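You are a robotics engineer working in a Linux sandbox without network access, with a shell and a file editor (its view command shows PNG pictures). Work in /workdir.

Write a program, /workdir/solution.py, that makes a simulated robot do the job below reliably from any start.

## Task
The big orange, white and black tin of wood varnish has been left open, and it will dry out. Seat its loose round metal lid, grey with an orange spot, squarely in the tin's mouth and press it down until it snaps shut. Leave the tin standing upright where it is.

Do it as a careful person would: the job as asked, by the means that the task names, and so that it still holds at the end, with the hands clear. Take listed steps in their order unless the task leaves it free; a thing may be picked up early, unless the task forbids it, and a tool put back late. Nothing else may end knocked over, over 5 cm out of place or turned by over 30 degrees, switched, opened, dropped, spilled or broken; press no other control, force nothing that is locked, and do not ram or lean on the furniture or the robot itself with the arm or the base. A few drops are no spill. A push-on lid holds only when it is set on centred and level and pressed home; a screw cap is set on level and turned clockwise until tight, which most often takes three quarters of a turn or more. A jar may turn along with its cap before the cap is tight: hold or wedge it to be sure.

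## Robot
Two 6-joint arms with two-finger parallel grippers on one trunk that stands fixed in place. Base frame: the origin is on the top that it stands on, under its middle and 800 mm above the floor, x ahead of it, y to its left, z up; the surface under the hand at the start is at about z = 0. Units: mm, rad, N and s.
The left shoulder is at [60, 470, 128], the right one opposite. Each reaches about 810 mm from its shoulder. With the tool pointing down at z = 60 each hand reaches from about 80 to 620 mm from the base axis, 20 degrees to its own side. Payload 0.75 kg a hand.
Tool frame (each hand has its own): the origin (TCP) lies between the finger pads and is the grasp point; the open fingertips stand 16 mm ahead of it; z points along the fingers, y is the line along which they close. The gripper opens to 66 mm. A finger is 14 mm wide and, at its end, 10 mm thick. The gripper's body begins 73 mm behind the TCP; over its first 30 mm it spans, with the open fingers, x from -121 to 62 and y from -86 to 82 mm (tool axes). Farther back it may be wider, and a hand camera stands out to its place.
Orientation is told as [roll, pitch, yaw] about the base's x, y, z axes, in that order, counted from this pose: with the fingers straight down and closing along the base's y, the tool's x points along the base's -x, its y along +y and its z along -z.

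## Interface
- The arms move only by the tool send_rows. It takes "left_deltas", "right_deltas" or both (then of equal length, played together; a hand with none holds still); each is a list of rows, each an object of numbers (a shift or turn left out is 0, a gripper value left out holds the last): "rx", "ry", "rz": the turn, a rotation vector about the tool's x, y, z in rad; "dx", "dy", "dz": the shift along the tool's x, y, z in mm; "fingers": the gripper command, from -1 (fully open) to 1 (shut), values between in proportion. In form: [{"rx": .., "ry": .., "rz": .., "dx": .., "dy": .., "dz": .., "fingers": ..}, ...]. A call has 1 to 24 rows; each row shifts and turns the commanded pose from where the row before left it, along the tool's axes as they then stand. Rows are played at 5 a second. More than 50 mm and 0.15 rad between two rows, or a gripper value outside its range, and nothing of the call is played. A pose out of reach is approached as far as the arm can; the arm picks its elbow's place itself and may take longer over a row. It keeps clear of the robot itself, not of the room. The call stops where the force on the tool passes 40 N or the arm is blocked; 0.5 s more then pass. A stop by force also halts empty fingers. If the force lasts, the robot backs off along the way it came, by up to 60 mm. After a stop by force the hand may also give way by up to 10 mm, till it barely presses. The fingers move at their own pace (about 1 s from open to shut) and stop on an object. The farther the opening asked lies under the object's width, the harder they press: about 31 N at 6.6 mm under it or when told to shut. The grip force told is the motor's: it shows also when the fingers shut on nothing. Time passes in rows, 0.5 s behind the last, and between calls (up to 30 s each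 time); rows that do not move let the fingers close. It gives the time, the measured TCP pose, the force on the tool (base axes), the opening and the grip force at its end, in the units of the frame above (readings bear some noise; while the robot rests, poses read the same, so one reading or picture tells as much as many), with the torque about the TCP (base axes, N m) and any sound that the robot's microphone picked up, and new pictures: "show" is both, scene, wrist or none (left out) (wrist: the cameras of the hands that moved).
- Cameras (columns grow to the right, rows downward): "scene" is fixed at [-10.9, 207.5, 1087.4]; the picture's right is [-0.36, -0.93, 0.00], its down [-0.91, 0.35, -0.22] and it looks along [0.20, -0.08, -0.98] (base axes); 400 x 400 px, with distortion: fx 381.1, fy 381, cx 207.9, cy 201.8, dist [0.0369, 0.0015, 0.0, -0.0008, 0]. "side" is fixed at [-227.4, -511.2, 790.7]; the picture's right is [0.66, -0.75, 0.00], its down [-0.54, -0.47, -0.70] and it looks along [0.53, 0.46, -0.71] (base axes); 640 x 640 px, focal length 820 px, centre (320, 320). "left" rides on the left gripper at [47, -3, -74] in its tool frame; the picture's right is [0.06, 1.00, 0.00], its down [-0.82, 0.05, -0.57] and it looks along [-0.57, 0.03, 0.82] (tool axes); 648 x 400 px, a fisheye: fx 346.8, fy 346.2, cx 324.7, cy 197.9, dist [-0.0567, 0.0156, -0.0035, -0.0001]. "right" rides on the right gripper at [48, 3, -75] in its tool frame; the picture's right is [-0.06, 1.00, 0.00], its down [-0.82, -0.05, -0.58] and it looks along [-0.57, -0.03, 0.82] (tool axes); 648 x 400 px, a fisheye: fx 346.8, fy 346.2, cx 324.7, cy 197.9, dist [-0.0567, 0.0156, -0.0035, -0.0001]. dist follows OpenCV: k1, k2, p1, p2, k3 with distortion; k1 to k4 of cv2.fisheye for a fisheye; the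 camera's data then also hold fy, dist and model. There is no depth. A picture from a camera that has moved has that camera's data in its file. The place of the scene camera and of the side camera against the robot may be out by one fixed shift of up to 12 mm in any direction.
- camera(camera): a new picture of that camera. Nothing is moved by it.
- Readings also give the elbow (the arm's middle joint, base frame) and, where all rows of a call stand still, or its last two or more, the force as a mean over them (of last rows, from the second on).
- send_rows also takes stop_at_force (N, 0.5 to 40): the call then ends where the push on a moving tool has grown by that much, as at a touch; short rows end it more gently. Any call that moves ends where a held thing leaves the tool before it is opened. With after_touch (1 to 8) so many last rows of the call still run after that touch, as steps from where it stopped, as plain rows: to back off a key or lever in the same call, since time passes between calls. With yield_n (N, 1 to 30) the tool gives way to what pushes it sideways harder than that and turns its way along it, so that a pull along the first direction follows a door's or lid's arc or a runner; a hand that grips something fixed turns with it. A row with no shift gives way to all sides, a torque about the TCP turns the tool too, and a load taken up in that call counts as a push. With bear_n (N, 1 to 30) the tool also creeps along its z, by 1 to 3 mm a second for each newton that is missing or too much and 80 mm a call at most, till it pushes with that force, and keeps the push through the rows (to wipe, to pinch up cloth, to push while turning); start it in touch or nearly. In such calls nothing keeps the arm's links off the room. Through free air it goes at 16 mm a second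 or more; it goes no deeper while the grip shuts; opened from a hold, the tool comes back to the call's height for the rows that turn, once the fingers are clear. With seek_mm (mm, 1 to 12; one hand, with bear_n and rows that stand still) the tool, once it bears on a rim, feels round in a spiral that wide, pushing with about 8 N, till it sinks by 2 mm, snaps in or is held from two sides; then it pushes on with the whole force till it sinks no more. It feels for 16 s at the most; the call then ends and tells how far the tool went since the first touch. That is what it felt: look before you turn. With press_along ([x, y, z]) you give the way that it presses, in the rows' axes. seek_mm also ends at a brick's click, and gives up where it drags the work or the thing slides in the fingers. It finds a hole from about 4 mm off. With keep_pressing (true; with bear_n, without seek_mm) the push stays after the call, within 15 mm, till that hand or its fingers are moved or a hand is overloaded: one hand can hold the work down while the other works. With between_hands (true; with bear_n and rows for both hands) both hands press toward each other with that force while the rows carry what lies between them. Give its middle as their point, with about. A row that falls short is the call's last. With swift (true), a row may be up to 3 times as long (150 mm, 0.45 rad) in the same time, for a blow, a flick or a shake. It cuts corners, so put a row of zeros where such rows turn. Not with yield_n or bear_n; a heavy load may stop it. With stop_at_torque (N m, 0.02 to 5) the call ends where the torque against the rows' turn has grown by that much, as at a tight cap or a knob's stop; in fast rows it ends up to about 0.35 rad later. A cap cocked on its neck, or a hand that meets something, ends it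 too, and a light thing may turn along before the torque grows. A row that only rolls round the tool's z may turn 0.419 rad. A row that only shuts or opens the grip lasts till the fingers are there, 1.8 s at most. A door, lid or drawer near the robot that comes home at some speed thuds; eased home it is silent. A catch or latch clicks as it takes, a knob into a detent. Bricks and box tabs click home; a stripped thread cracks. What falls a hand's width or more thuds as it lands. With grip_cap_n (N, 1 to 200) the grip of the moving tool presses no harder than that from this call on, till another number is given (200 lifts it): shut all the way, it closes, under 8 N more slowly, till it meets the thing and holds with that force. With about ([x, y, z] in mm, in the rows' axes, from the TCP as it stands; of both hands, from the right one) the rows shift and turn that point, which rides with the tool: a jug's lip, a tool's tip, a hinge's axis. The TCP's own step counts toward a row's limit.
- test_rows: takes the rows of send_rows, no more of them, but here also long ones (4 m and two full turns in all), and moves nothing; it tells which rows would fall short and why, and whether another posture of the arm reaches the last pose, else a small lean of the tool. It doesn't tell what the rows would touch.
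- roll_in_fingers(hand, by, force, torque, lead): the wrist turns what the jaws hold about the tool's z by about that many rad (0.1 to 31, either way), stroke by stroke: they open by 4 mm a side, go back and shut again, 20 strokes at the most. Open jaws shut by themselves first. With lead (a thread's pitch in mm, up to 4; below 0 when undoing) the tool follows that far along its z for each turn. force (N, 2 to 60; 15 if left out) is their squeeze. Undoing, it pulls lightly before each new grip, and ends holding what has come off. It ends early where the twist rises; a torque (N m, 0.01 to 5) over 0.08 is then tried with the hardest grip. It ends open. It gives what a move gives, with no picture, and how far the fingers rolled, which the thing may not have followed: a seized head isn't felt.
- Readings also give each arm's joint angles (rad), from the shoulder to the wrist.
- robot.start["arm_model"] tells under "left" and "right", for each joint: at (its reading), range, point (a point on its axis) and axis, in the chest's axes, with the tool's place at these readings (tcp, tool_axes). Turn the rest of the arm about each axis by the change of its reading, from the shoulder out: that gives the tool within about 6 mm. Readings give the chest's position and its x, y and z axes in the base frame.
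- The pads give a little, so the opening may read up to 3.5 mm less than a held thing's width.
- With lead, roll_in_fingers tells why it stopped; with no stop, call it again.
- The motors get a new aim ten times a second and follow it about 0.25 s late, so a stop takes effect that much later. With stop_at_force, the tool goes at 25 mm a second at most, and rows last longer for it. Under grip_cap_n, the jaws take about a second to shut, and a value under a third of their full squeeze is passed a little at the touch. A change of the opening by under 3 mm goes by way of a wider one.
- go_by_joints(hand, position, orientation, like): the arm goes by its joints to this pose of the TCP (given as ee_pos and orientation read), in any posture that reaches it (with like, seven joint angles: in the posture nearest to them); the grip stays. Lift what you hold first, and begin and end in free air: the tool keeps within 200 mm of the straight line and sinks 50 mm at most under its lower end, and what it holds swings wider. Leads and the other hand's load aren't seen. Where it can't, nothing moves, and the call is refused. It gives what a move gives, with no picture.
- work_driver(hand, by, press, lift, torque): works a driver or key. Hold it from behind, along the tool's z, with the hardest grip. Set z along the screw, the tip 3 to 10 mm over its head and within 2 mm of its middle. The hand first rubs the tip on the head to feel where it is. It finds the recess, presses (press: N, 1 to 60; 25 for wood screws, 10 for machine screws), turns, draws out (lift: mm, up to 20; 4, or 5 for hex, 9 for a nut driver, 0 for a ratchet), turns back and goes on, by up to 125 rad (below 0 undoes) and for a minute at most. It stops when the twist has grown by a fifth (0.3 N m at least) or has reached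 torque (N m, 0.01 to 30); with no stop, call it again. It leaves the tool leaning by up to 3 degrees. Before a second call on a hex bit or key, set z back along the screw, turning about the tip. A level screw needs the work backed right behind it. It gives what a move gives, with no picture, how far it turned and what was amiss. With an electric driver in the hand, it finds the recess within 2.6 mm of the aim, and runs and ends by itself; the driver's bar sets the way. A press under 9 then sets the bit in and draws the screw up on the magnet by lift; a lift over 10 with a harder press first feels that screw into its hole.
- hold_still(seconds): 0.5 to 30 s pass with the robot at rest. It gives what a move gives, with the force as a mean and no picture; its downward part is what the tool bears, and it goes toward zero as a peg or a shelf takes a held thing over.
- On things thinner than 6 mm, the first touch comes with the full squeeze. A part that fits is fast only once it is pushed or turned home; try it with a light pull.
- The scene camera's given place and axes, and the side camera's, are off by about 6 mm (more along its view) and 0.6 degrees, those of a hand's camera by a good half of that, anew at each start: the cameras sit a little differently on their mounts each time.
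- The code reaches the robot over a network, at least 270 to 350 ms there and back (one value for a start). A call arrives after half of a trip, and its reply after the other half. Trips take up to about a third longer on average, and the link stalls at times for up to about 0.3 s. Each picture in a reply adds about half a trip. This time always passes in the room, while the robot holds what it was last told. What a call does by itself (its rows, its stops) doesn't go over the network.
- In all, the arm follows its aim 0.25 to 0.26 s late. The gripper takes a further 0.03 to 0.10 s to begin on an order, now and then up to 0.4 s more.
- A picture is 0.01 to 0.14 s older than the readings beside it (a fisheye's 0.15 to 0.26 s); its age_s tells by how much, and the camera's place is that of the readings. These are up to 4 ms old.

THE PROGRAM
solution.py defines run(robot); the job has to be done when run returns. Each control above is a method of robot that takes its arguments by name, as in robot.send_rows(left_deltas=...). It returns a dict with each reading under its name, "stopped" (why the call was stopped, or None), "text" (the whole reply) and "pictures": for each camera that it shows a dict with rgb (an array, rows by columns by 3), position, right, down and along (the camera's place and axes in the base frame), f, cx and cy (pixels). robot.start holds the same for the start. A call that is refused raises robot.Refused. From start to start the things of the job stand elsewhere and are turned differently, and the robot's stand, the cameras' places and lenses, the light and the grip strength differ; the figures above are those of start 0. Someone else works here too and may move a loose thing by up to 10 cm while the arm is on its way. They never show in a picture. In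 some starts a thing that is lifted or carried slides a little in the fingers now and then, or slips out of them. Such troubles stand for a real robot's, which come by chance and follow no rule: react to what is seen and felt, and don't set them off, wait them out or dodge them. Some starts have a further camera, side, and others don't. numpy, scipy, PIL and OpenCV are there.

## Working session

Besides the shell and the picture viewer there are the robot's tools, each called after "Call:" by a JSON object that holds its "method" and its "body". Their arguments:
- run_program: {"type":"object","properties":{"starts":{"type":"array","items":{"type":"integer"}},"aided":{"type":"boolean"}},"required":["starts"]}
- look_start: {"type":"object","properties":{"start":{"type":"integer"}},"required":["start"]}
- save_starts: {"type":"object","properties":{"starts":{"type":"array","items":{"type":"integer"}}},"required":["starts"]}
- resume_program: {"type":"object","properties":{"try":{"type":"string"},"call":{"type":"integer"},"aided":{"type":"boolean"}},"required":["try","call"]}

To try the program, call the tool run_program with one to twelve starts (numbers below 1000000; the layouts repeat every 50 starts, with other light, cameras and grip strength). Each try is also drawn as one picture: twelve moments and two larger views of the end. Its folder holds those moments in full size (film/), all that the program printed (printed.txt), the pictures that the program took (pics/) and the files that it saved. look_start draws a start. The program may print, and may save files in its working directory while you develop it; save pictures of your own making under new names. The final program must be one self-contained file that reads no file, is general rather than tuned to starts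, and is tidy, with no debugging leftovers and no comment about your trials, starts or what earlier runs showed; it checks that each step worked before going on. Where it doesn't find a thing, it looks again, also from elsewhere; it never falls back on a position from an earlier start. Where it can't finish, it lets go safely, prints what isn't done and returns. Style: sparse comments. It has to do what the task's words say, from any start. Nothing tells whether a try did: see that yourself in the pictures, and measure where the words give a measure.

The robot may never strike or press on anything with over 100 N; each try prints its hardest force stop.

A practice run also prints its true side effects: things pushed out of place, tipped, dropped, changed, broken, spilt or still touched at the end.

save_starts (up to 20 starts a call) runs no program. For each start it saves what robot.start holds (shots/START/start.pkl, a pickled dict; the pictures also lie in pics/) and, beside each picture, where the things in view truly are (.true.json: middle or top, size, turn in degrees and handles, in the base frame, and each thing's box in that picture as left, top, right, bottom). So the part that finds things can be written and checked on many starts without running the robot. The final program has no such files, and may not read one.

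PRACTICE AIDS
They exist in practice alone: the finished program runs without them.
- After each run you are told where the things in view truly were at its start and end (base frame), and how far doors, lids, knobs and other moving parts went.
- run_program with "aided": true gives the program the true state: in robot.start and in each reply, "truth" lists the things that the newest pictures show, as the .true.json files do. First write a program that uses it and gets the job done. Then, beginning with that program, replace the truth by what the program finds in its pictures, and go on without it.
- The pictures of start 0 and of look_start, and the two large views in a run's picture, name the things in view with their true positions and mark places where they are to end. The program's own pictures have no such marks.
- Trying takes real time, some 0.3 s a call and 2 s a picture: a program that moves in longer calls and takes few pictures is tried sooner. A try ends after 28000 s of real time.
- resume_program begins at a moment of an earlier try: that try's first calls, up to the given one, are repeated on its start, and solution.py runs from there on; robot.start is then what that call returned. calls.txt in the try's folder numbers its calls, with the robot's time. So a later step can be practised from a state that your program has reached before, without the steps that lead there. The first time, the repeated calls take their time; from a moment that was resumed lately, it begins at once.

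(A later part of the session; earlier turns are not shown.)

```bash
cd /workdir; mkdir -p dev; cat > dev/survey.py <<'E'
import pickle,json,glob,os,numpy as np
from PIL import Image
for i in range(60):
    s=pickle.load(open(f'shots/{i}/start.pkl','rb'))
    th={}
    for f in glob.glob(f'shots/{i}/pics/*.true.json'):
        for t in json.load(open(f))['things']: th[t['name']]=t
    print(i,list(s['pictures']),[(n,t.get('centre'),t.get('size'),t.get('yaw'),t.get('tilt')) for n,t in th.items() if 'tin' in n.split() or 'lid' in n], s['left_ee_pos'],s['right_ee_pos'],s['pictures']['scene']['position'],s['pictures']['scene']['rgb'].shape, s['pictures']['scene']['f'])
E
python3 dev/survey.py
```

```text
0 ['scene', 'right', 'left', 'side'] [('wood varnish tin', [68.0, -165.0, 59.0], [106.0, 106.0, 117.0], -134.0, 0)] [395.8, 469.7, 204.1] [279.3, -351.2, 337.4] [ -10.9  207.5 1087.4] (400, 400, 3) 381.1
1 ['scene', 'right', 'left', 'side'] [('wood varnish tin', [204.0, -254.0, 59.0], [106.0, 106.0, 117.0], -124.0, 0), ('lid', [201.0, -180.0, 49.0], [105.0, 105.0, 4.0], -180.0, 67)] [395.4, 470.9, 204.7] [286.6, -305.1, 348.3] [ -75.   -19.9 1031.6] (400, 400, 3) 352.7
2 ['scene', 'right', 'left', 'side'] [('wood varnish tin', [117.0, -138.0, 59.0], [106.0, 106.0, 117.0], -129.0, 0)] [396.3, 469.7, 249.2] [366.7, -410.1, 252.4] [-121.1  184.1 1088.2] (400, 400, 3) 352.4
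3 ['scene', 'right', 'left', 'side'] [('wood varnish tin', [96.0, -159.0, 59.0], [106.0, 106.0, 117.0], -33.0, 0)] [396.1, 469.9, 204.2] [323.5, -493.6, 334.9] [ -60.5   36.1 1152.2] (400, 400, 3) 312.8
4 ['scene', 'right', 'left', 'side'] [('wood varnish tin', [143.0, -152.0, 59.0], [106.0, 106.0, 117.0], 91.0, 0), ('lid of the green paint', [270.0, 145.0, 45.0], [52.0, 51.0, 12.0], 180.0, 0), ('lid', [267.0, -54.0, 2.0], [105.0, 105.0, 4.0], 84.0, 180), ('lid of the blue paint', [350.0, 145.0, 45.0], [52.0, 51.0, 12.0], 180.0, 0), ('lid of the red paint', [430.0, 145.0, 45.0], [52.0, 51.0, 12.0], 180.0, 0)] [290.6, -0.6, 221.1] [335.5, -471.0, 315.6] [-230.3 -283.2 1252. ] (400, 400, 3) 545.2
5 ['scene', 'right', 'left', 'side'] [('wood varnish tin', [181.0, 38.0, 59.0], [106.0, 106.0, 117.0], -139.0, 0), ('lid of the blue paint', [350.0, 195.0, 45.0], [52.0, 51.0, 12.0], 180.0, 0), ('lid of the green paint', [270.0, 195.0, 45.0], [52.0, 51.0, 12.0], 180.0, 0), ('lid of the red paint', [430.0, 195.0, 45.0], [52.0, 51.0, 12.0], 180.0, 0), ('lid', [214.0, -25.0, 49.0], [105.0, 105.0, 4.0], -159.0, 70)] [330.7, 125.4, 229.0] [329.1, -131.4, 254.6] [ 15.8 148.3 863.4] (400, 400, 3) 468.9
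6 ['scene', 'right', 'left', 'side'] [('wood varnish tin', [158.0, -78.0, 59.0], [106.0, 106.0, 117.0], 62.0, 0), ('lid', [200.0, -105.0, 119.0], [105.0, 105.0, 4.0], 180.0, 0)] [396.3, 469.4, 204.8] [274.4, -316.8, 325.3] [  46.4   -5.7 1087.7] (400, 400, 3) 473.6
7 ['scene', 'right', 'left', 'side'] [('wood varnish tin', [118.0, -207.0, 59.0], [106.0, 106.0, 117.0], -39.0, 0), ('lid', [200.0, -305.0, 2.0], [105.0, 105.0, 4.0], 180.0, 0), ('lid of the green paint', [270.0, -55.0, 45.0], [52.0, 51.0, 12.0], 180.0, 0)] [395.8, 469.9, 204.4] [284.3, -307.8, 347.5] [ -70.7   -8.9 1043.9] (400, 400, 3) 341.0
8 ['scene', 'right', 'left', 'side'] [('wood varnish tin', [179.0, -58.0, 59.0], [106.0, 106.0, 117.0], -129.0, 0), ('lid of the blue paint', [350.0, 145.0, 45.0], [52.0, 51.0, 12.0], 180.0, 0), ('lid of the green paint', [270.0, 145.0, 45.0], [52.0, 51.0, 12.0], 180.0, 0), ('lid of the red paint', [430.0, 145.0, 45.0], [52.0, 51.0, 12.0], 180.0, 0), ('lid', [200.0, -105.0, 119.0], [105.0, 105.0, 4.0], 180.0, 0)] [354.7, 31.7, 204.6] [336.0, -328.0, 268.2] [ -99.4  113.8 1216.5] (400, 400, 3) 545.2
9 ['scene', 'right', 'left', 'side'] [('wood varnish tin', [166.0, -93.0, 59.0], [106.0, 106.0, 117.0], 70.0, 0)] [395.8, 470.0, 204.7] [307.7, -469.1, 324.8] [-238.7  213.  1432.5] (400, 400, 3) 462.2
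10 ['scene', 'right', 'left', 'side'] [('wood varnish tin', [133.0, -34.0, 59.0], [106.0, 106.0, 117.0], -5.0, 0), ('lid', [200.0, -155.0, 2.0], [105.0, 105.0, 4.0], 180.0, 0)] [396.3, 469.6, 273.9] [302.4, -289.3, 278.4] [ -54.  -100.3 1062.5] (400, 400, 3) 421.7
11 ['scene', 'right', 'left', 'side'] [('wood varnish tin', [162.0, -110.0, 59.0], [106.0, 106.0, 117.0], -70.0, 0), ('lid', [240.0, -223.0, 2.0], [105.0, 105.0, 4.0], -116.0, 180)] [395.8, 470.3, 204.8] [241.7, -373.2, 316.0] [ -41.7  235.2 1073.5] (400, 400, 3) 434.1
12 ['scene', 'right', 'left', 'side'] [('wood varnish tin', [62.0, -122.0, 59.0], [106.0, 106.0, 117.0], -81.0, 0), ('lid of the red paint', [430.0, 95.0, 45.0], [52.0, 51.0, 12.0], 180.0, 0)] [395.5, 469.8, 204.8] [335.1, -390.4, 323.1] [-130.2   75.2 1095.4] (400, 400, 3) 353.7
13 ['scene', 'right', 'left', 'side'] [('wood varnish tin', [131.0, -101.0, 59.0], [106.0, 106.0, 117.0], -42.0, 0)] [396.8, 469.1, 303.8] [364.2, -419.8, 307.9] [ -99.8   45.3 1120.6] (400, 400, 3) 315.6
14 ['scene', 'right', 'left', 'side'] [('wood varnish tin', [158.0, -190.0, 59.0], [106.0, 106.0, 117.0], -92.0, 0)] [396.5, 470.2, 272.5] [403.4, -428.7, 277.4] [-158.6   59.6 1077.1] (400, 400, 3) 340.2
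15 ['scene', 'right', 'left', 'side'] [('wood varnish tin', [162.0, -164.0, 59.0], [106.0, 106.0, 117.0], -94.0, 0), ('lid of the red paint', [430.0, 195.0, 45.0], [52.0, 51.0, 12.0], 180.0, 0), ('lid of the blue paint', [350.0, 195.0, 45.0], [52.0, 51.0, 12.0], 180.0, 0)] [395.7, 470.6, 204.3] [298.4, -461.1, 339.0] [  -5.2  151.2 1130.7] (400, 400, 3) 411.9
16 ['scene', 'right', 'left', 'side'] [('wood varnish tin', [145.0, -128.0, 59.0], [106.0, 106.0, 117.0], -155.0, 0), ('lid', [260.0, -211.0, 2.0], [105.0, 105.0, 4.0], -68.0, 180)] [397.1, 470.2, 284.1] [300.0, -363.6, 288.9] [  28.2  228.6 1092.4] (400, 400, 3) 399.4
17 ['scene', 'right', 'left', 'side'] [('wood varnish tin', [128.0, -110.0, 59.0], [106.0, 106.0, 117.0], 141.0, 0)] [396.9, 470.5, 275.0] [374.8, -466.9, 279.6] [ -58.8  -12.5 1144. ] (400, 400, 3) 310.2
18 ['scene', 'right', 'left', 'side'] [('wood varnish tin', [91.0, -203.0, 59.0], [106.0, 106.0, 117.0], -59.0, 0), ('lid of the green paint', [270.0, 45.0, 45.0], [52.0, 51.0, 12.0], 180.0, 0), ('lid of the blue paint', [350.0, 45.0, 45.0], [52.0, 51.0, 12.0], 180.0, 0), ('lid of the red paint', [430.0, 45.0, 45.0], [52.0, 51.0, 12.0], 180.0, 0), ('lid', [200.0, -205.0, 2.0], [105.0, 105.0, 4.0], 180.0, 0)] [289.9, -0.6, 226.4] [238.9, -373.7, 271.6] [ -80.3 -131.5  887.6] (400, 400, 3) 545.2
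19 ['scene', 'right', 'left', 'side'] [('wood varnish tin', [60.0, -211.0, 59.0], [106.0, 106.0, 117.0], -141.0, 0)] [396.0, 469.4, 204.3] [314.7, -434.9, 336.1] [  11.    65.7 1135.6] (400, 400, 3) 309.4
20 ['scene', 'right', 'left', 'side'] [('wood varnish tin', [141.0, -183.0, 59.0], [106.0, 106.0, 117.0], 177.0, 0)] [397.5, 470.3, 298.5] [326.0, -431.4, 303.3] [  87.5 -262.5 1106. ] (400, 400, 3) 545.2
21 ['scene', 'right', 'left', 'side'] [('wood varnish tin', [86.0, -235.0, 59.0], [106.0, 106.0, 117.0], -101.0, 0), ('lid', [200.0, -305.0, 2.0], [105.0, 105.0, 4.0], 180.0, 0), ('lid of the green paint', [270.0, -55.0, 45.0], [52.0, 51.0, 12.0], 180.0, 0)] [396.0, 469.6, 204.8] [274.4, -316.1, 356.1] [  29.9 -103.7 1055.8] (400, 400, 3) 545.2
22 ['scene', 'right', 'left', 'side'] [('wood varnish tin', [178.0, -172.0, 59.0], [106.0, 106.0, 117.0], -93.0, 0), ('lid of the green paint', [270.0, 95.0, 45.0], [52.0, 51.0, 12.0], 180.0, 0), ('lid of the blue paint', [350.0, 95.0, 45.0], [52.0, 51.0, 12.0], 180.0, 0), ('lid', [200.0, -155.0, 119.0], [105.0, 105.0, 4.0], 180.0, 0), ('lid of the red paint', [430.0, 95.0, 45.0], [52.0, 51.0, 12.0], 180.0, 0)] [290.2, -4.4, 221.0] [313.1, -414.0, 275.3] [ -97.5 -584.6  762.9] (400, 400, 3) 425.2
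23 ['scene', 'right', 'left', 'side'] [('wood varnish tin', [133.0, -91.0, 59.0], [106.0, 106.0, 117.0], -79.0, 0), ('lid of the red paint', [430.0, 145.0, 45.0], [52.0, 51.0, 12.0], 180.0, 0)] [395.9, 469.0, 204.9] [278.0, -365.5, 320.5] [-5.3400e+01 -6.0000e-01  1.0967e+03] (400, 400, 3) 312.3
24 ['scene', 'right', 'left', 'side'] [('wood varnish tin', [197.0, -225.0, 59.0], [106.0, 106.0, 117.0], 13.0, 0)] [397.0, 469.6, 276.3] [311.4, -424.3, 281.8] [   6.3   45.5 1116.1] (400, 400, 3) 408.3
25 ['scene', 'right', 'left', 'side'] [('wood varnish tin', [115.0, -180.0, 59.0], [106.0, 106.0, 117.0], -104.0, 0), ('lid', [176.0, -167.0, 51.0], [105.0, 105.0, 4.0], 127.0, 82)] [396.3, 470.3, 249.3] [289.0, -413.4, 253.3] [ 324.8 -279.7 1072.6] (400, 400, 3) 545.2
26 ['scene', 'right', 'left', 'side'] [('wood varnish tin', [79.0, -235.0, 59.0], [106.0, 106.0, 117.0], -81.0, 0), ('lid', [200.0, -305.0, 2.0], [105.0, 105.0, 4.0], 180.0, 0)] [396.7, 470.0, 256.7] [329.4, -465.7, 261.3] [-172.2  -77.5 1086.3] (400, 400, 3) 329.6
27 ['scene', 'right', 'left', 'side'] [('wood varnish tin', [169.0, -52.0, 59.0], [106.0, 106.0, 117.0], -112.0, 0)] [396.8, 470.4, 262.9] [321.8, -409.1, 268.2] [ -57.9  -29.3 1117.3] (400, 400, 3) 323.8
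28 ['scene', 'right', 'left', 'side'] [('wood varnish tin', [103.0, -172.0, 59.0], [106.0, 106.0, 117.0], 146.0, 0), ('lid', [206.0, -207.0, 2.0], [105.0, 105.0, 4.0], -180.0, 0)] [395.7, 469.7, 204.3] [313.1, -410.7, 319.1] [-120.2 -102.4 1079.6] (400, 400, 3) 334.7
29 ['scene', 'right', 'left', 'side'] [('wood varnish tin', [200.0, -12.0, 59.0], [106.0, 106.0, 117.0], -23.0, 0), ('lid of the green paint', [270.0, 145.0, 45.0], [52.0, 51.0, 12.0], 180.0, 0), ('lid of the blue paint', [350.0, 145.0, 45.0], [52.0, 51.0, 12.0], 180.0, 0), ('lid', [207.0, -86.0, 48.0], [105.0, 105.0, 4.0], -175.0, 66), ('lid of the red paint', [430.0, 145.0, 45.0], [52.0, 51.0, 12.0], 180.0, 0)] [283.8, 63.2, 280.8] [300.2, -188.6, 289.7] [ -19.3 -112.   856.9] (400, 400, 3) 545.2
30 ['scene', 'right', 'left'] [('wood varnish tin', [141.0, 43.0, 59.0], [106.0, 106.0, 117.0], -18.0, 0), ('lid of the blue paint', [350.0, 145.0, 45.0], [52.0, 51.0, 12.0], 180.0, 0), ('lid of the green paint', [270.0, 145.0, 45.0], [52.0, 51.0, 12.0], 180.0, 0), ('lid of the red paint', [430.0, 145.0, 45.0], [52.0, 51.0, 12.0], 180.0, 0), ('lid', [200.0, -105.0, 2.0], [105.0, 105.0, 4.0], 180.0, 0)] [333.8, 118.8, 269.0] [358.8, -215.6, 228.9] [-51.2 -15.3 915.6] (400, 400, 3) 476.5
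31 ['scene', 'right', 'left', 'side'] [('wood varnish tin', [103.0, -178.0, 59.0], [106.0, 106.0, 117.0], 143.0, 0), ('lid', [261.0, -156.0, 2.0], [105.0, 105.0, 4.0], 17.0, 180)] [397.0, 470.4, 293.2] [319.8, -375.8, 298.2] [ -29.3   -7.1 1107.7] (400, 400, 3) 315.1
32 ['scene', 'right', 'left', 'side'] [('wood varnish tin', [161.0, 21.0, 59.0], [106.0, 106.0, 117.0], 66.0, 0), ('lid of the blue paint', [350.0, 145.0, 45.0], [52.0, 51.0, 12.0], 180.0, 0), ('lid of the green paint', [270.0, 145.0, 45.0], [52.0, 51.0, 12.0], 180.0, 0), ('lid of the red paint', [430.0, 145.0, 45.0], [52.0, 51.0, 12.0], 180.0, 0), ('lid', [200.0, -105.0, 2.0], [105.0, 105.0, 4.0], 180.0, 0)] [340.7, 96.8, 227.7] [359.4, -215.0, 229.5] [-45.6 -73.2 899.2] (400, 400, 3) 504.1
33 ['scene', 'right', 'left', 'side'] [('wood varnish tin', [164.0, 40.0, 59.0], [106.0, 106.0, 117.0], -1.0, 0), ('lid of the blue paint', [350.0, 145.0, 45.0], [52.0, 51.0, 12.0], 180.0, 0), ('lid of the green paint', [270.0, 145.0, 45.0], [52.0, 51.0, 12.0], 180.0, 0), ('lid of the red paint', [430.0, 145.0, 45.0], [52.0, 51.0, 12.0], 180.0, 0), ('lid', [200.0, -105.0, 2.0], [105.0, 105.0, 4.0], 180.0, 0)] [334.3, 118.6, 228.1] [326.7, -136.1, 271.5] [ 33.6 199.2 856.7] (400, 400, 3) 545.2
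34 ['scene', 'right', 'left', 'side'] [('wood varnish tin', [199.0, -87.0, 59.0], [106.0, 106.0, 117.0], 171.0, 0), ('lid of the green paint', [270.0, 95.0, 45.0], [52.0, 51.0, 12.0], 180.0, 0), ('lid of the blue paint', [350.0, 95.0, 45.0], [52.0, 51.0, 12.0], 180.0, 0), ('lid of the red paint', [430.0, 95.0, 45.0], [52.0, 51.0, 12.0], 180.0, 0), ('lid', [207.0, -234.0, 2.0], [105.0, 105.0, 4.0], -169.0, 180)] [290.4, -3.7, 220.8] [331.0, -370.8, 327.6] [ 80.9  -8.8 909. ] (400, 400, 3) 392.8
35 ['scene', 'right', 'left', 'side'] [('wood varnish tin', [131.0, 61.0, 59.0], [106.0, 106.0, 117.0], 25.0, 0), ('lid of the green paint', [270.0, 195.0, 45.0], [52.0, 51.0, 12.0], 180.0, 0), ('lid of the blue paint', [350.0, 195.0, 45.0], [52.0, 51.0, 12.0], 180.0, 0), ('lid of the red paint', [430.0, 195.0, 45.0], [52.0, 51.0, 12.0], 180.0, 0), ('lid', [200.0, -55.0, 2.0], [105.0, 105.0, 4.0], 180.0, 0)] [297.6, 192.7, 273.2] [344.5, -81.3, 227.7] [ -8.5 157.9 885.9] (400, 400, 3) 545.2
36 ['scene', 'right', 'left', 'side'] [('wood varnish tin', [162.0, 76.0, 59.0], [106.0, 106.0, 117.0], 148.0, 0), ('lid of the blue paint', [350.0, 195.0, 45.0], [52.0, 51.0, 12.0], 180.0, 0), ('lid of the green paint', [270.0, 195.0, 45.0], [52.0, 51.0, 12.0], 180.0, 0), ('lid of the red paint', [430.0, 195.0, 45.0], [52.0, 51.0, 12.0], 180.0, 0), ('lid', [200.0, -55.0, 2.0], [105.0, 105.0, 4.0], 180.0, 0)] [311.8, 169.0, 229.0] [350.5, -50.4, 227.0] [-132.3  309.8 1172.7] (400, 400, 3) 545.2
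37 ['scene', 'right', 'left', 'side'] [('wood varnish tin', [143.0, -37.0, 59.0], [106.0, 106.0, 117.0], -175.0, 0), ('lid', [288.0, -70.0, 2.0], [105.0, 105.0, 4.0], -28.0, 180), ('lid of the green paint', [270.0, 195.0, 45.0], [52.0, 51.0, 12.0], 180.0, 0), ('lid of the blue paint', [350.0, 195.0, 45.0], [52.0, 51.0, 12.0], 180.0, 0), ('lid of the red paint', [430.0, 195.0, 45.0], [52.0, 51.0, 12.0], 180.0, 0)] [288.9, 24.6, 221.4] [278.1, -219.9, 330.2] [-17.7 -30.  884.2] (400, 400, 3) 429.7
38 ['scene', 'right', 'left', 'side'] [('wood varnish tin', [88.0, -202.0, 59.0], [106.0, 106.0, 117.0], -10.0, 0), ('lid', [200.0, -305.0, 2.0], [105.0, 105.0, 4.0], 180.0, 0)] [395.7, 470.3, 204.3] [299.3, -405.6, 330.8] [ 231.3  -81.5 1127.5] (400, 400, 3) 545.2
39 ['scene', 'right', 'left', 'side'] [('wood varnish tin', [74.0, -250.0, 59.0], [106.0, 106.0, 117.0], -56.0, 0), ('lid', [200.0, -305.0, 2.0], [105.0, 105.0, 4.0], 180.0, 0)] [395.5, 469.7, 204.2] [280.5, -311.4, 357.0] [ -39.   -41.2 1061.2] (400, 400, 3) 318.7
40 ['scene', 'right', 'left', 'side'] [('wood varnish tin', [153.0, -159.0, 59.0], [106.0, 106.0, 117.0], 0.0, 0), ('lid of the red paint', [430.0, 195.0, 45.0], [52.0, 51.0, 12.0], 180.0, 0), ('lid of the blue paint', [350.0, 195.0, 45.0], [52.0, 51.0, 12.0], 180.0, 0)] [397.1, 469.6, 302.2] [322.7, -417.0, 307.4] [ -42.3 -104.7 1116.4] (400, 400, 3) 545.2
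41 ['scene', 'right', 'left', 'side'] [('wood varnish tin', [94.0, -178.0, 59.0], [106.0, 106.0, 117.0], 37.0, 0)] [397.5, 470.1, 299.5] [275.5, -369.0, 303.5] [ 115.8  105.7 1128.4] (400, 400, 3) 449.5
42 ['scene', 'right', 'left', 'side'] [('wood varnish tin', [79.0, -235.0, 59.0], [106.0, 106.0, 117.0], -3.0, 0), ('lid', [200.0, -305.0, 2.0], [105.0, 105.0, 4.0], 180.0, 0), ('lid of the green paint', [270.0, -55.0, 45.0], [52.0, 51.0, 12.0], 180.0, 0)] [395.7, 469.8, 205.1] [288.4, -303.1, 333.5] [  -2.6  -55.8 1056.5] (400, 400, 3) 341.2
43 ['scene', 'right', 'left', 'side'] [('wood varnish tin', [153.0, -29.0, 59.0], [106.0, 106.0, 117.0], -147.0, 0), ('lid', [202.0, -66.0, 51.0], [105.0, 105.0, 4.0], -139.0, 83), ('lid of the green paint', [270.0, 145.0, 45.0], [52.0, 51.0, 12.0], 180.0, 0), ('lid of the blue paint', [350.0, 145.0, 45.0], [52.0, 51.0, 12.0], 180.0, 0), ('lid of the red paint', [430.0, 145.0, 45.0], [52.0, 51.0, 12.0], 180.0, 0)] [289.5, 18.2, 226.9] [315.4, -275.2, 309.4] [ -91.6  163.2 1214.1] (400, 400, 3) 545.2
44 ['scene', 'right', 'left'] [('wood varnish tin', [198.0, -147.0, 59.0], [106.0, 106.0, 117.0], -131.0, 0), ('lid', [200.0, -155.0, 119.0], [105.0, 105.0, 4.0], -180.0, 0)] [396.4, 469.9, 257.7] [339.8, -454.0, 261.8] [ 791.2  611.9 1182.1] (400, 400, 3) 545.2
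45 ['scene', 'right', 'left', 'side'] [('wood varnish tin', [117.0, -78.0, 59.0], [106.0, 106.0, 117.0], 98.0, 0)] [395.9, 470.4, 204.6] [339.7, -442.7, 338.9] [  43.9  140.7 1151.8] (400, 400, 3) 393.3
46 ['scene', 'right', 'left', 'side'] [('wood varnish tin', [84.0, -215.0, 59.0], [106.0, 106.0, 117.0], -42.0, 0), ('lid', [200.0, -305.0, 2.0], [105.0, 105.0, 4.0], 180.0, 0)] [397.2, 469.6, 297.7] [350.2, -397.1, 301.3] [-214.2   -4.  1421. ] (400, 400, 3) 463.5
47 ['scene', 'right', 'left', 'side'] [('wood varnish tin', [105.0, -170.0, 59.0], [106.0, 106.0, 117.0], -142.0, 0), ('lid', [200.0, -305.0, 2.0], [105.0, 105.0, 4.0], 180.0, 0), ('lid of the green paint', [270.0, -55.0, 45.0], [52.0, 51.0, 12.0], 180.0, 0)] [396.4, 470.0, 253.4] [251.3, -365.3, 259.1] [ -23.2    7.7 1092.3] (400, 400, 3) 352.8
48 ['scene', 'right', 'left', 'side'] [('wood varnish tin', [177.0, -30.0, 59.0], [106.0, 106.0, 117.0], 114.0, 0), ('lid of the green paint', [270.0, 145.0, 45.0], [52.0, 51.0, 12.0], 180.0, 0), ('lid of the blue paint', [350.0, 145.0, 45.0], [52.0, 51.0, 12.0], 180.0, 0), ('lid of the red paint', [430.0, 145.0, 45.0], [52.0, 51.0, 12.0], 180.0, 0), ('lid', [172.0, -185.0, 2.0], [105.0, 105.0, 4.0], 162.0, 180)] [285.8, 51.3, 270.7] [280.8, -216.6, 314.5] [-28.2 138.6 829.1] (400, 400, 3) 500.2
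49 ['scene', 'right', 'left', 'side'] [('wood varnish tin', [159.0, -73.0, 59.0], [106.0, 106.0, 117.0], -170.0, 0), ('lid of the red paint', [430.0, 195.0, 45.0], [52.0, 51.0, 12.0], 180.0, 0), ('lid of the blue paint', [350.0, 195.0, 45.0], [52.0, 51.0, 12.0], 180.0, 0)] [396.9, 469.6, 246.0] [376.9, -445.2, 249.6] [-128.6  221.3 1086.4] (400, 400, 3) 363.3
50 ['scene', 'right', 'left', 'side'] [('wood varnish tin', [68.0, -165.0, 59.0], [106.0, 106.0, 117.0], -134.0, 0)] [395.9, 469.7, 204.0] [315.3, -418.1, 319.4] [-168.1  170.8 1072.6] (400, 400, 3) 350.5
51 ['scene', 'right', 'left', 'side'] [('wood varnish tin', [204.0, -254.0, 59.0], [106.0, 106.0, 117.0], -124.0, 0), ('lid', [201.0, -180.0, 49.0], [105.0, 105.0, 4.0], -180.0, 67)] [396.8, 470.6, 303.7] [354.1, -482.4, 308.3] [  74.9  123.7 1146.1] (400, 400, 3) 356.5
52 ['scene', 'right', 'left', 'side'] [('wood varnish tin', [117.0, -138.0, 59.0], [106.0, 106.0, 117.0], -129.0, 0), ('lid of the green paint', [270.0, 145.0, 45.0], [52.0, 51.0, 12.0], 180.0, 0), ('lid of the blue paint', [350.0, 145.0, 45.0], [52.0, 51.0, 12.0], 180.0, 0), ('lid', [262.0, -106.0, 2.0], [105.0, 105.0, 4.0], 15.0, 180), ('lid of the red paint', [430.0, 145.0, 45.0], [52.0, 51.0, 12.0], 180.0, 0)] [290.3, -0.7, 226.7] [302.0, -404.4, 317.5] [  -6.1 -146.7  954.4] (400, 400, 3) 468.3
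53 ['scene', 'right', 'left', 'side'] [('wood varnish tin', [96.0, -159.0, 59.0], [106.0, 106.0, 117.0], -33.0, 0), ('lid', [216.0, -155.0, 2.0], [105.0, 105.0, 4.0], 179.0, 0)] [396.9, 470.5, 263.9] [282.9, -397.8, 269.6] [  42.2   57.1 1131.6] (400, 400, 3) 418.7
54 ['scene', 'right', 'left', 'side'] [('wood varnish tin', [143.0, -152.0, 59.0], [106.0, 106.0, 117.0], 91.0, 0)] [397.1, 469.3, 292.8] [325.9, -391.6, 297.8] [-106.3  120.5 1083.9] (400, 400, 3) 318.1
55 ['scene', 'right', 'left', 'side'] [('wood varnish tin', [181.0, 38.0, 59.0], [106.0, 106.0, 117.0], -139.0, 0), ('lid of the blue paint', [350.0, 195.0, 45.0], [52.0, 51.0, 12.0], 180.0, 0), ('lid of the red paint', [430.0, 195.0, 45.0], [52.0, 51.0, 12.0], 180.0, 0), ('lid of the green paint', [270.0, 195.0, 45.0], [52.0, 51.0, 12.0], 180.0, 0), ('lid', [214.0, -25.0, 49.0], [105.0, 105.0, 4.0], -159.0, 70)] [366.0, 201.5, 228.8] [318.6, -155.7, 253.3] [-76.8 129.6 888.3] (400, 400, 3) 514.6
56 ['scene', 'right', 'left', 'side'] [('wood varnish tin', [158.0, -78.0, 59.0], [106.0, 106.0, 117.0], 62.0, 0), ('lid', [200.0, -105.0, 119.0], [105.0, 105.0, 4.0], 180.0, 0), ('lid of the green paint', [270.0, 145.0, 45.0], [52.0, 51.0, 12.0], 180.0, 0), ('lid of the blue paint', [350.0, 145.0, 45.0], [52.0, 51.0, 12.0], 180.0, 0), ('lid of the red paint', [430.0, 145.0, 45.0], [52.0, 51.0, 12.0], 180.0, 0)] [290.1, 0.9, 221.5] [295.9, -380.4, 326.0] [  -3.7 -193.6  930.8] (400, 400, 3) 416.1
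57 ['scene', 'right', 'left', 'side'] [('wood varnish tin', [118.0, -207.0, 59.0], [106.0, 106.0, 117.0], -39.0, 0), ('lid', [200.0, -305.0, 2.0], [105.0, 105.0, 4.0], 180.0, 0), ('lid of the green paint', [270.0, -55.0, 45.0], [52.0, 51.0, 12.0], 180.0, 0)] [396.9, 469.6, 267.7] [284.8, -352.9, 272.3] [-121.1  209.1 1041.4] (400, 400, 3) 332.9
58 ['scene', 'right', 'left', 'side'] [('wood varnish tin', [179.0, -58.0, 59.0], [106.0, 106.0, 117.0], -129.0, 0), ('lid', [200.0, -105.0, 119.0], [105.0, 105.0, 4.0], -180.0, 0), ('lid of the green paint', [270.0, 145.0, 45.0], [52.0, 51.0, 12.0], 180.0, 0), ('lid of the blue paint', [350.0, 145.0, 45.0], [52.0, 51.0, 12.0], 180.0, 0), ('lid of the red paint', [430.0, 145.0, 45.0], [52.0, 51.0, 12.0], 180.0, 0)] [290.8, 3.8, 224.4] [331.0, -310.5, 307.2] [ -42.1 -163.9  897. ] (400, 400, 3) 503.6
59 ['scene', 'right', 'left', 'side'] [('wood varnish tin', [166.0, -93.0, 59.0], [106.0, 106.0, 117.0], 70.0, 0), ('lid', [242.0, -209.0, 2.0], [105.0, 105.0, 4.0], -105.0, 180)] [396.7, 469.8, 262.0] [335.3, -376.4, 266.4] [ -61.3  -86.5 1086.6] (400, 400, 3) 360.4
```

```bash
cd /workdir; cat > dev/common.py <<'E'
import pickle,json,glob,os,numpy as np,cv2
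from PIL import Image
def load(i):
    s=pickle.load(open(f'/workdir/shots/{i}/start.pkl','rb'))
    th={}
    for f in glob.glob(f'/workdir/shots/{i}/pics/*.true.json'):
        for t in json.load(open(f))['things']: th[t['name']]=t
    return s,th
def proj(p,P):
    P=np.atleast_2d(np.array(P,float))-np.array(p['position'])
    x,y,z=P@np.array(p['right']),P@np.array(p['down']),P@np.array(p['along'])
    m=p.get('model');d=p.get('dist')
    if m=='fisheye':
        r=np.hypot(x,y)+1e-9;t=np.arctan2(r,z)
        td=t*(1+d[0]*t**2+d[1]*t**4+d[2]*t**6+d[3]*t**8)
        u,v=x/r*td,y/r*td
    else:
        u,v=x/z,y/z
        if d is not None:
            r2=u*u+v*v;k=1+d[0]*r2+d[1]*r2**2+d[4]*r2**3
            u,v=u*k+2*d[2]*u*v+d[3]*(r2+2*u*u),v*k+d[2]*(r2+2*v*v)+2*d[3]*u*v
    return np.stack([p['f']*u+p['cx'],p.get('fy',p['f'])*v+p['cy']],1)
def sheet(ims,cols,path):
    h=max(i.shape[0] for i in ims);w=max(i.shape[1] for i in ims)
    rows=(len(ims)+cols-1)//cols
    S=np.zeros((rows*h,cols*w,3),np.uint8)
    for k,i in enumerate(ims):
        S[k//cols*h:k//cols*h+i.shape[0],k%cols*w:k%cols*w+i.shape[1]]=i
    Image.fromarray(S).save(path)
def label(im,t):
    im=np.ascontiguousarray(im)
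    cv2.putText(im,str(t),(3,14),0,0.5,(0,0,0),3);cv2.putText(im,str(t),(3,14),0,0.5,(255,255,0),1)
    return im
def crop(p,P,mm,size):
    uv=proj(p,P)[0];d=np.linalg.norm(np.array(P)-p['position']);r=mm*p['f']/d
    s=size/(2*r)
    M=np.array([[s,0,size/2-uv[0]*s],[0,s,size/2-uv[1]*s]])
    return cv2.warpAffine(p['rgb'],M,(size,size),flags=cv2.INTER_CUBIC)
E
cat > dev/s1.py <<'E'
from common import *
for cam in ['scene','side']:
  for part in range(2):
    ims=[]
    for i in range(part*25,part*25+25):
        s,th=load(i)
        if cam not in s['pictures']: ims.append(np.zeros((300,300,3),np.uint8));continue
        c=np.array(th['wood varnish tin']['centre'])+[30,-40,-20]
        ims.append(label(crop(s['pictures'][cam],c,190,300),i))
    sheet(ims,5,f'/workdir/dev/{cam}{part}.png')
E
cd dev; python3 s1.py
```

```text
(no output)
```

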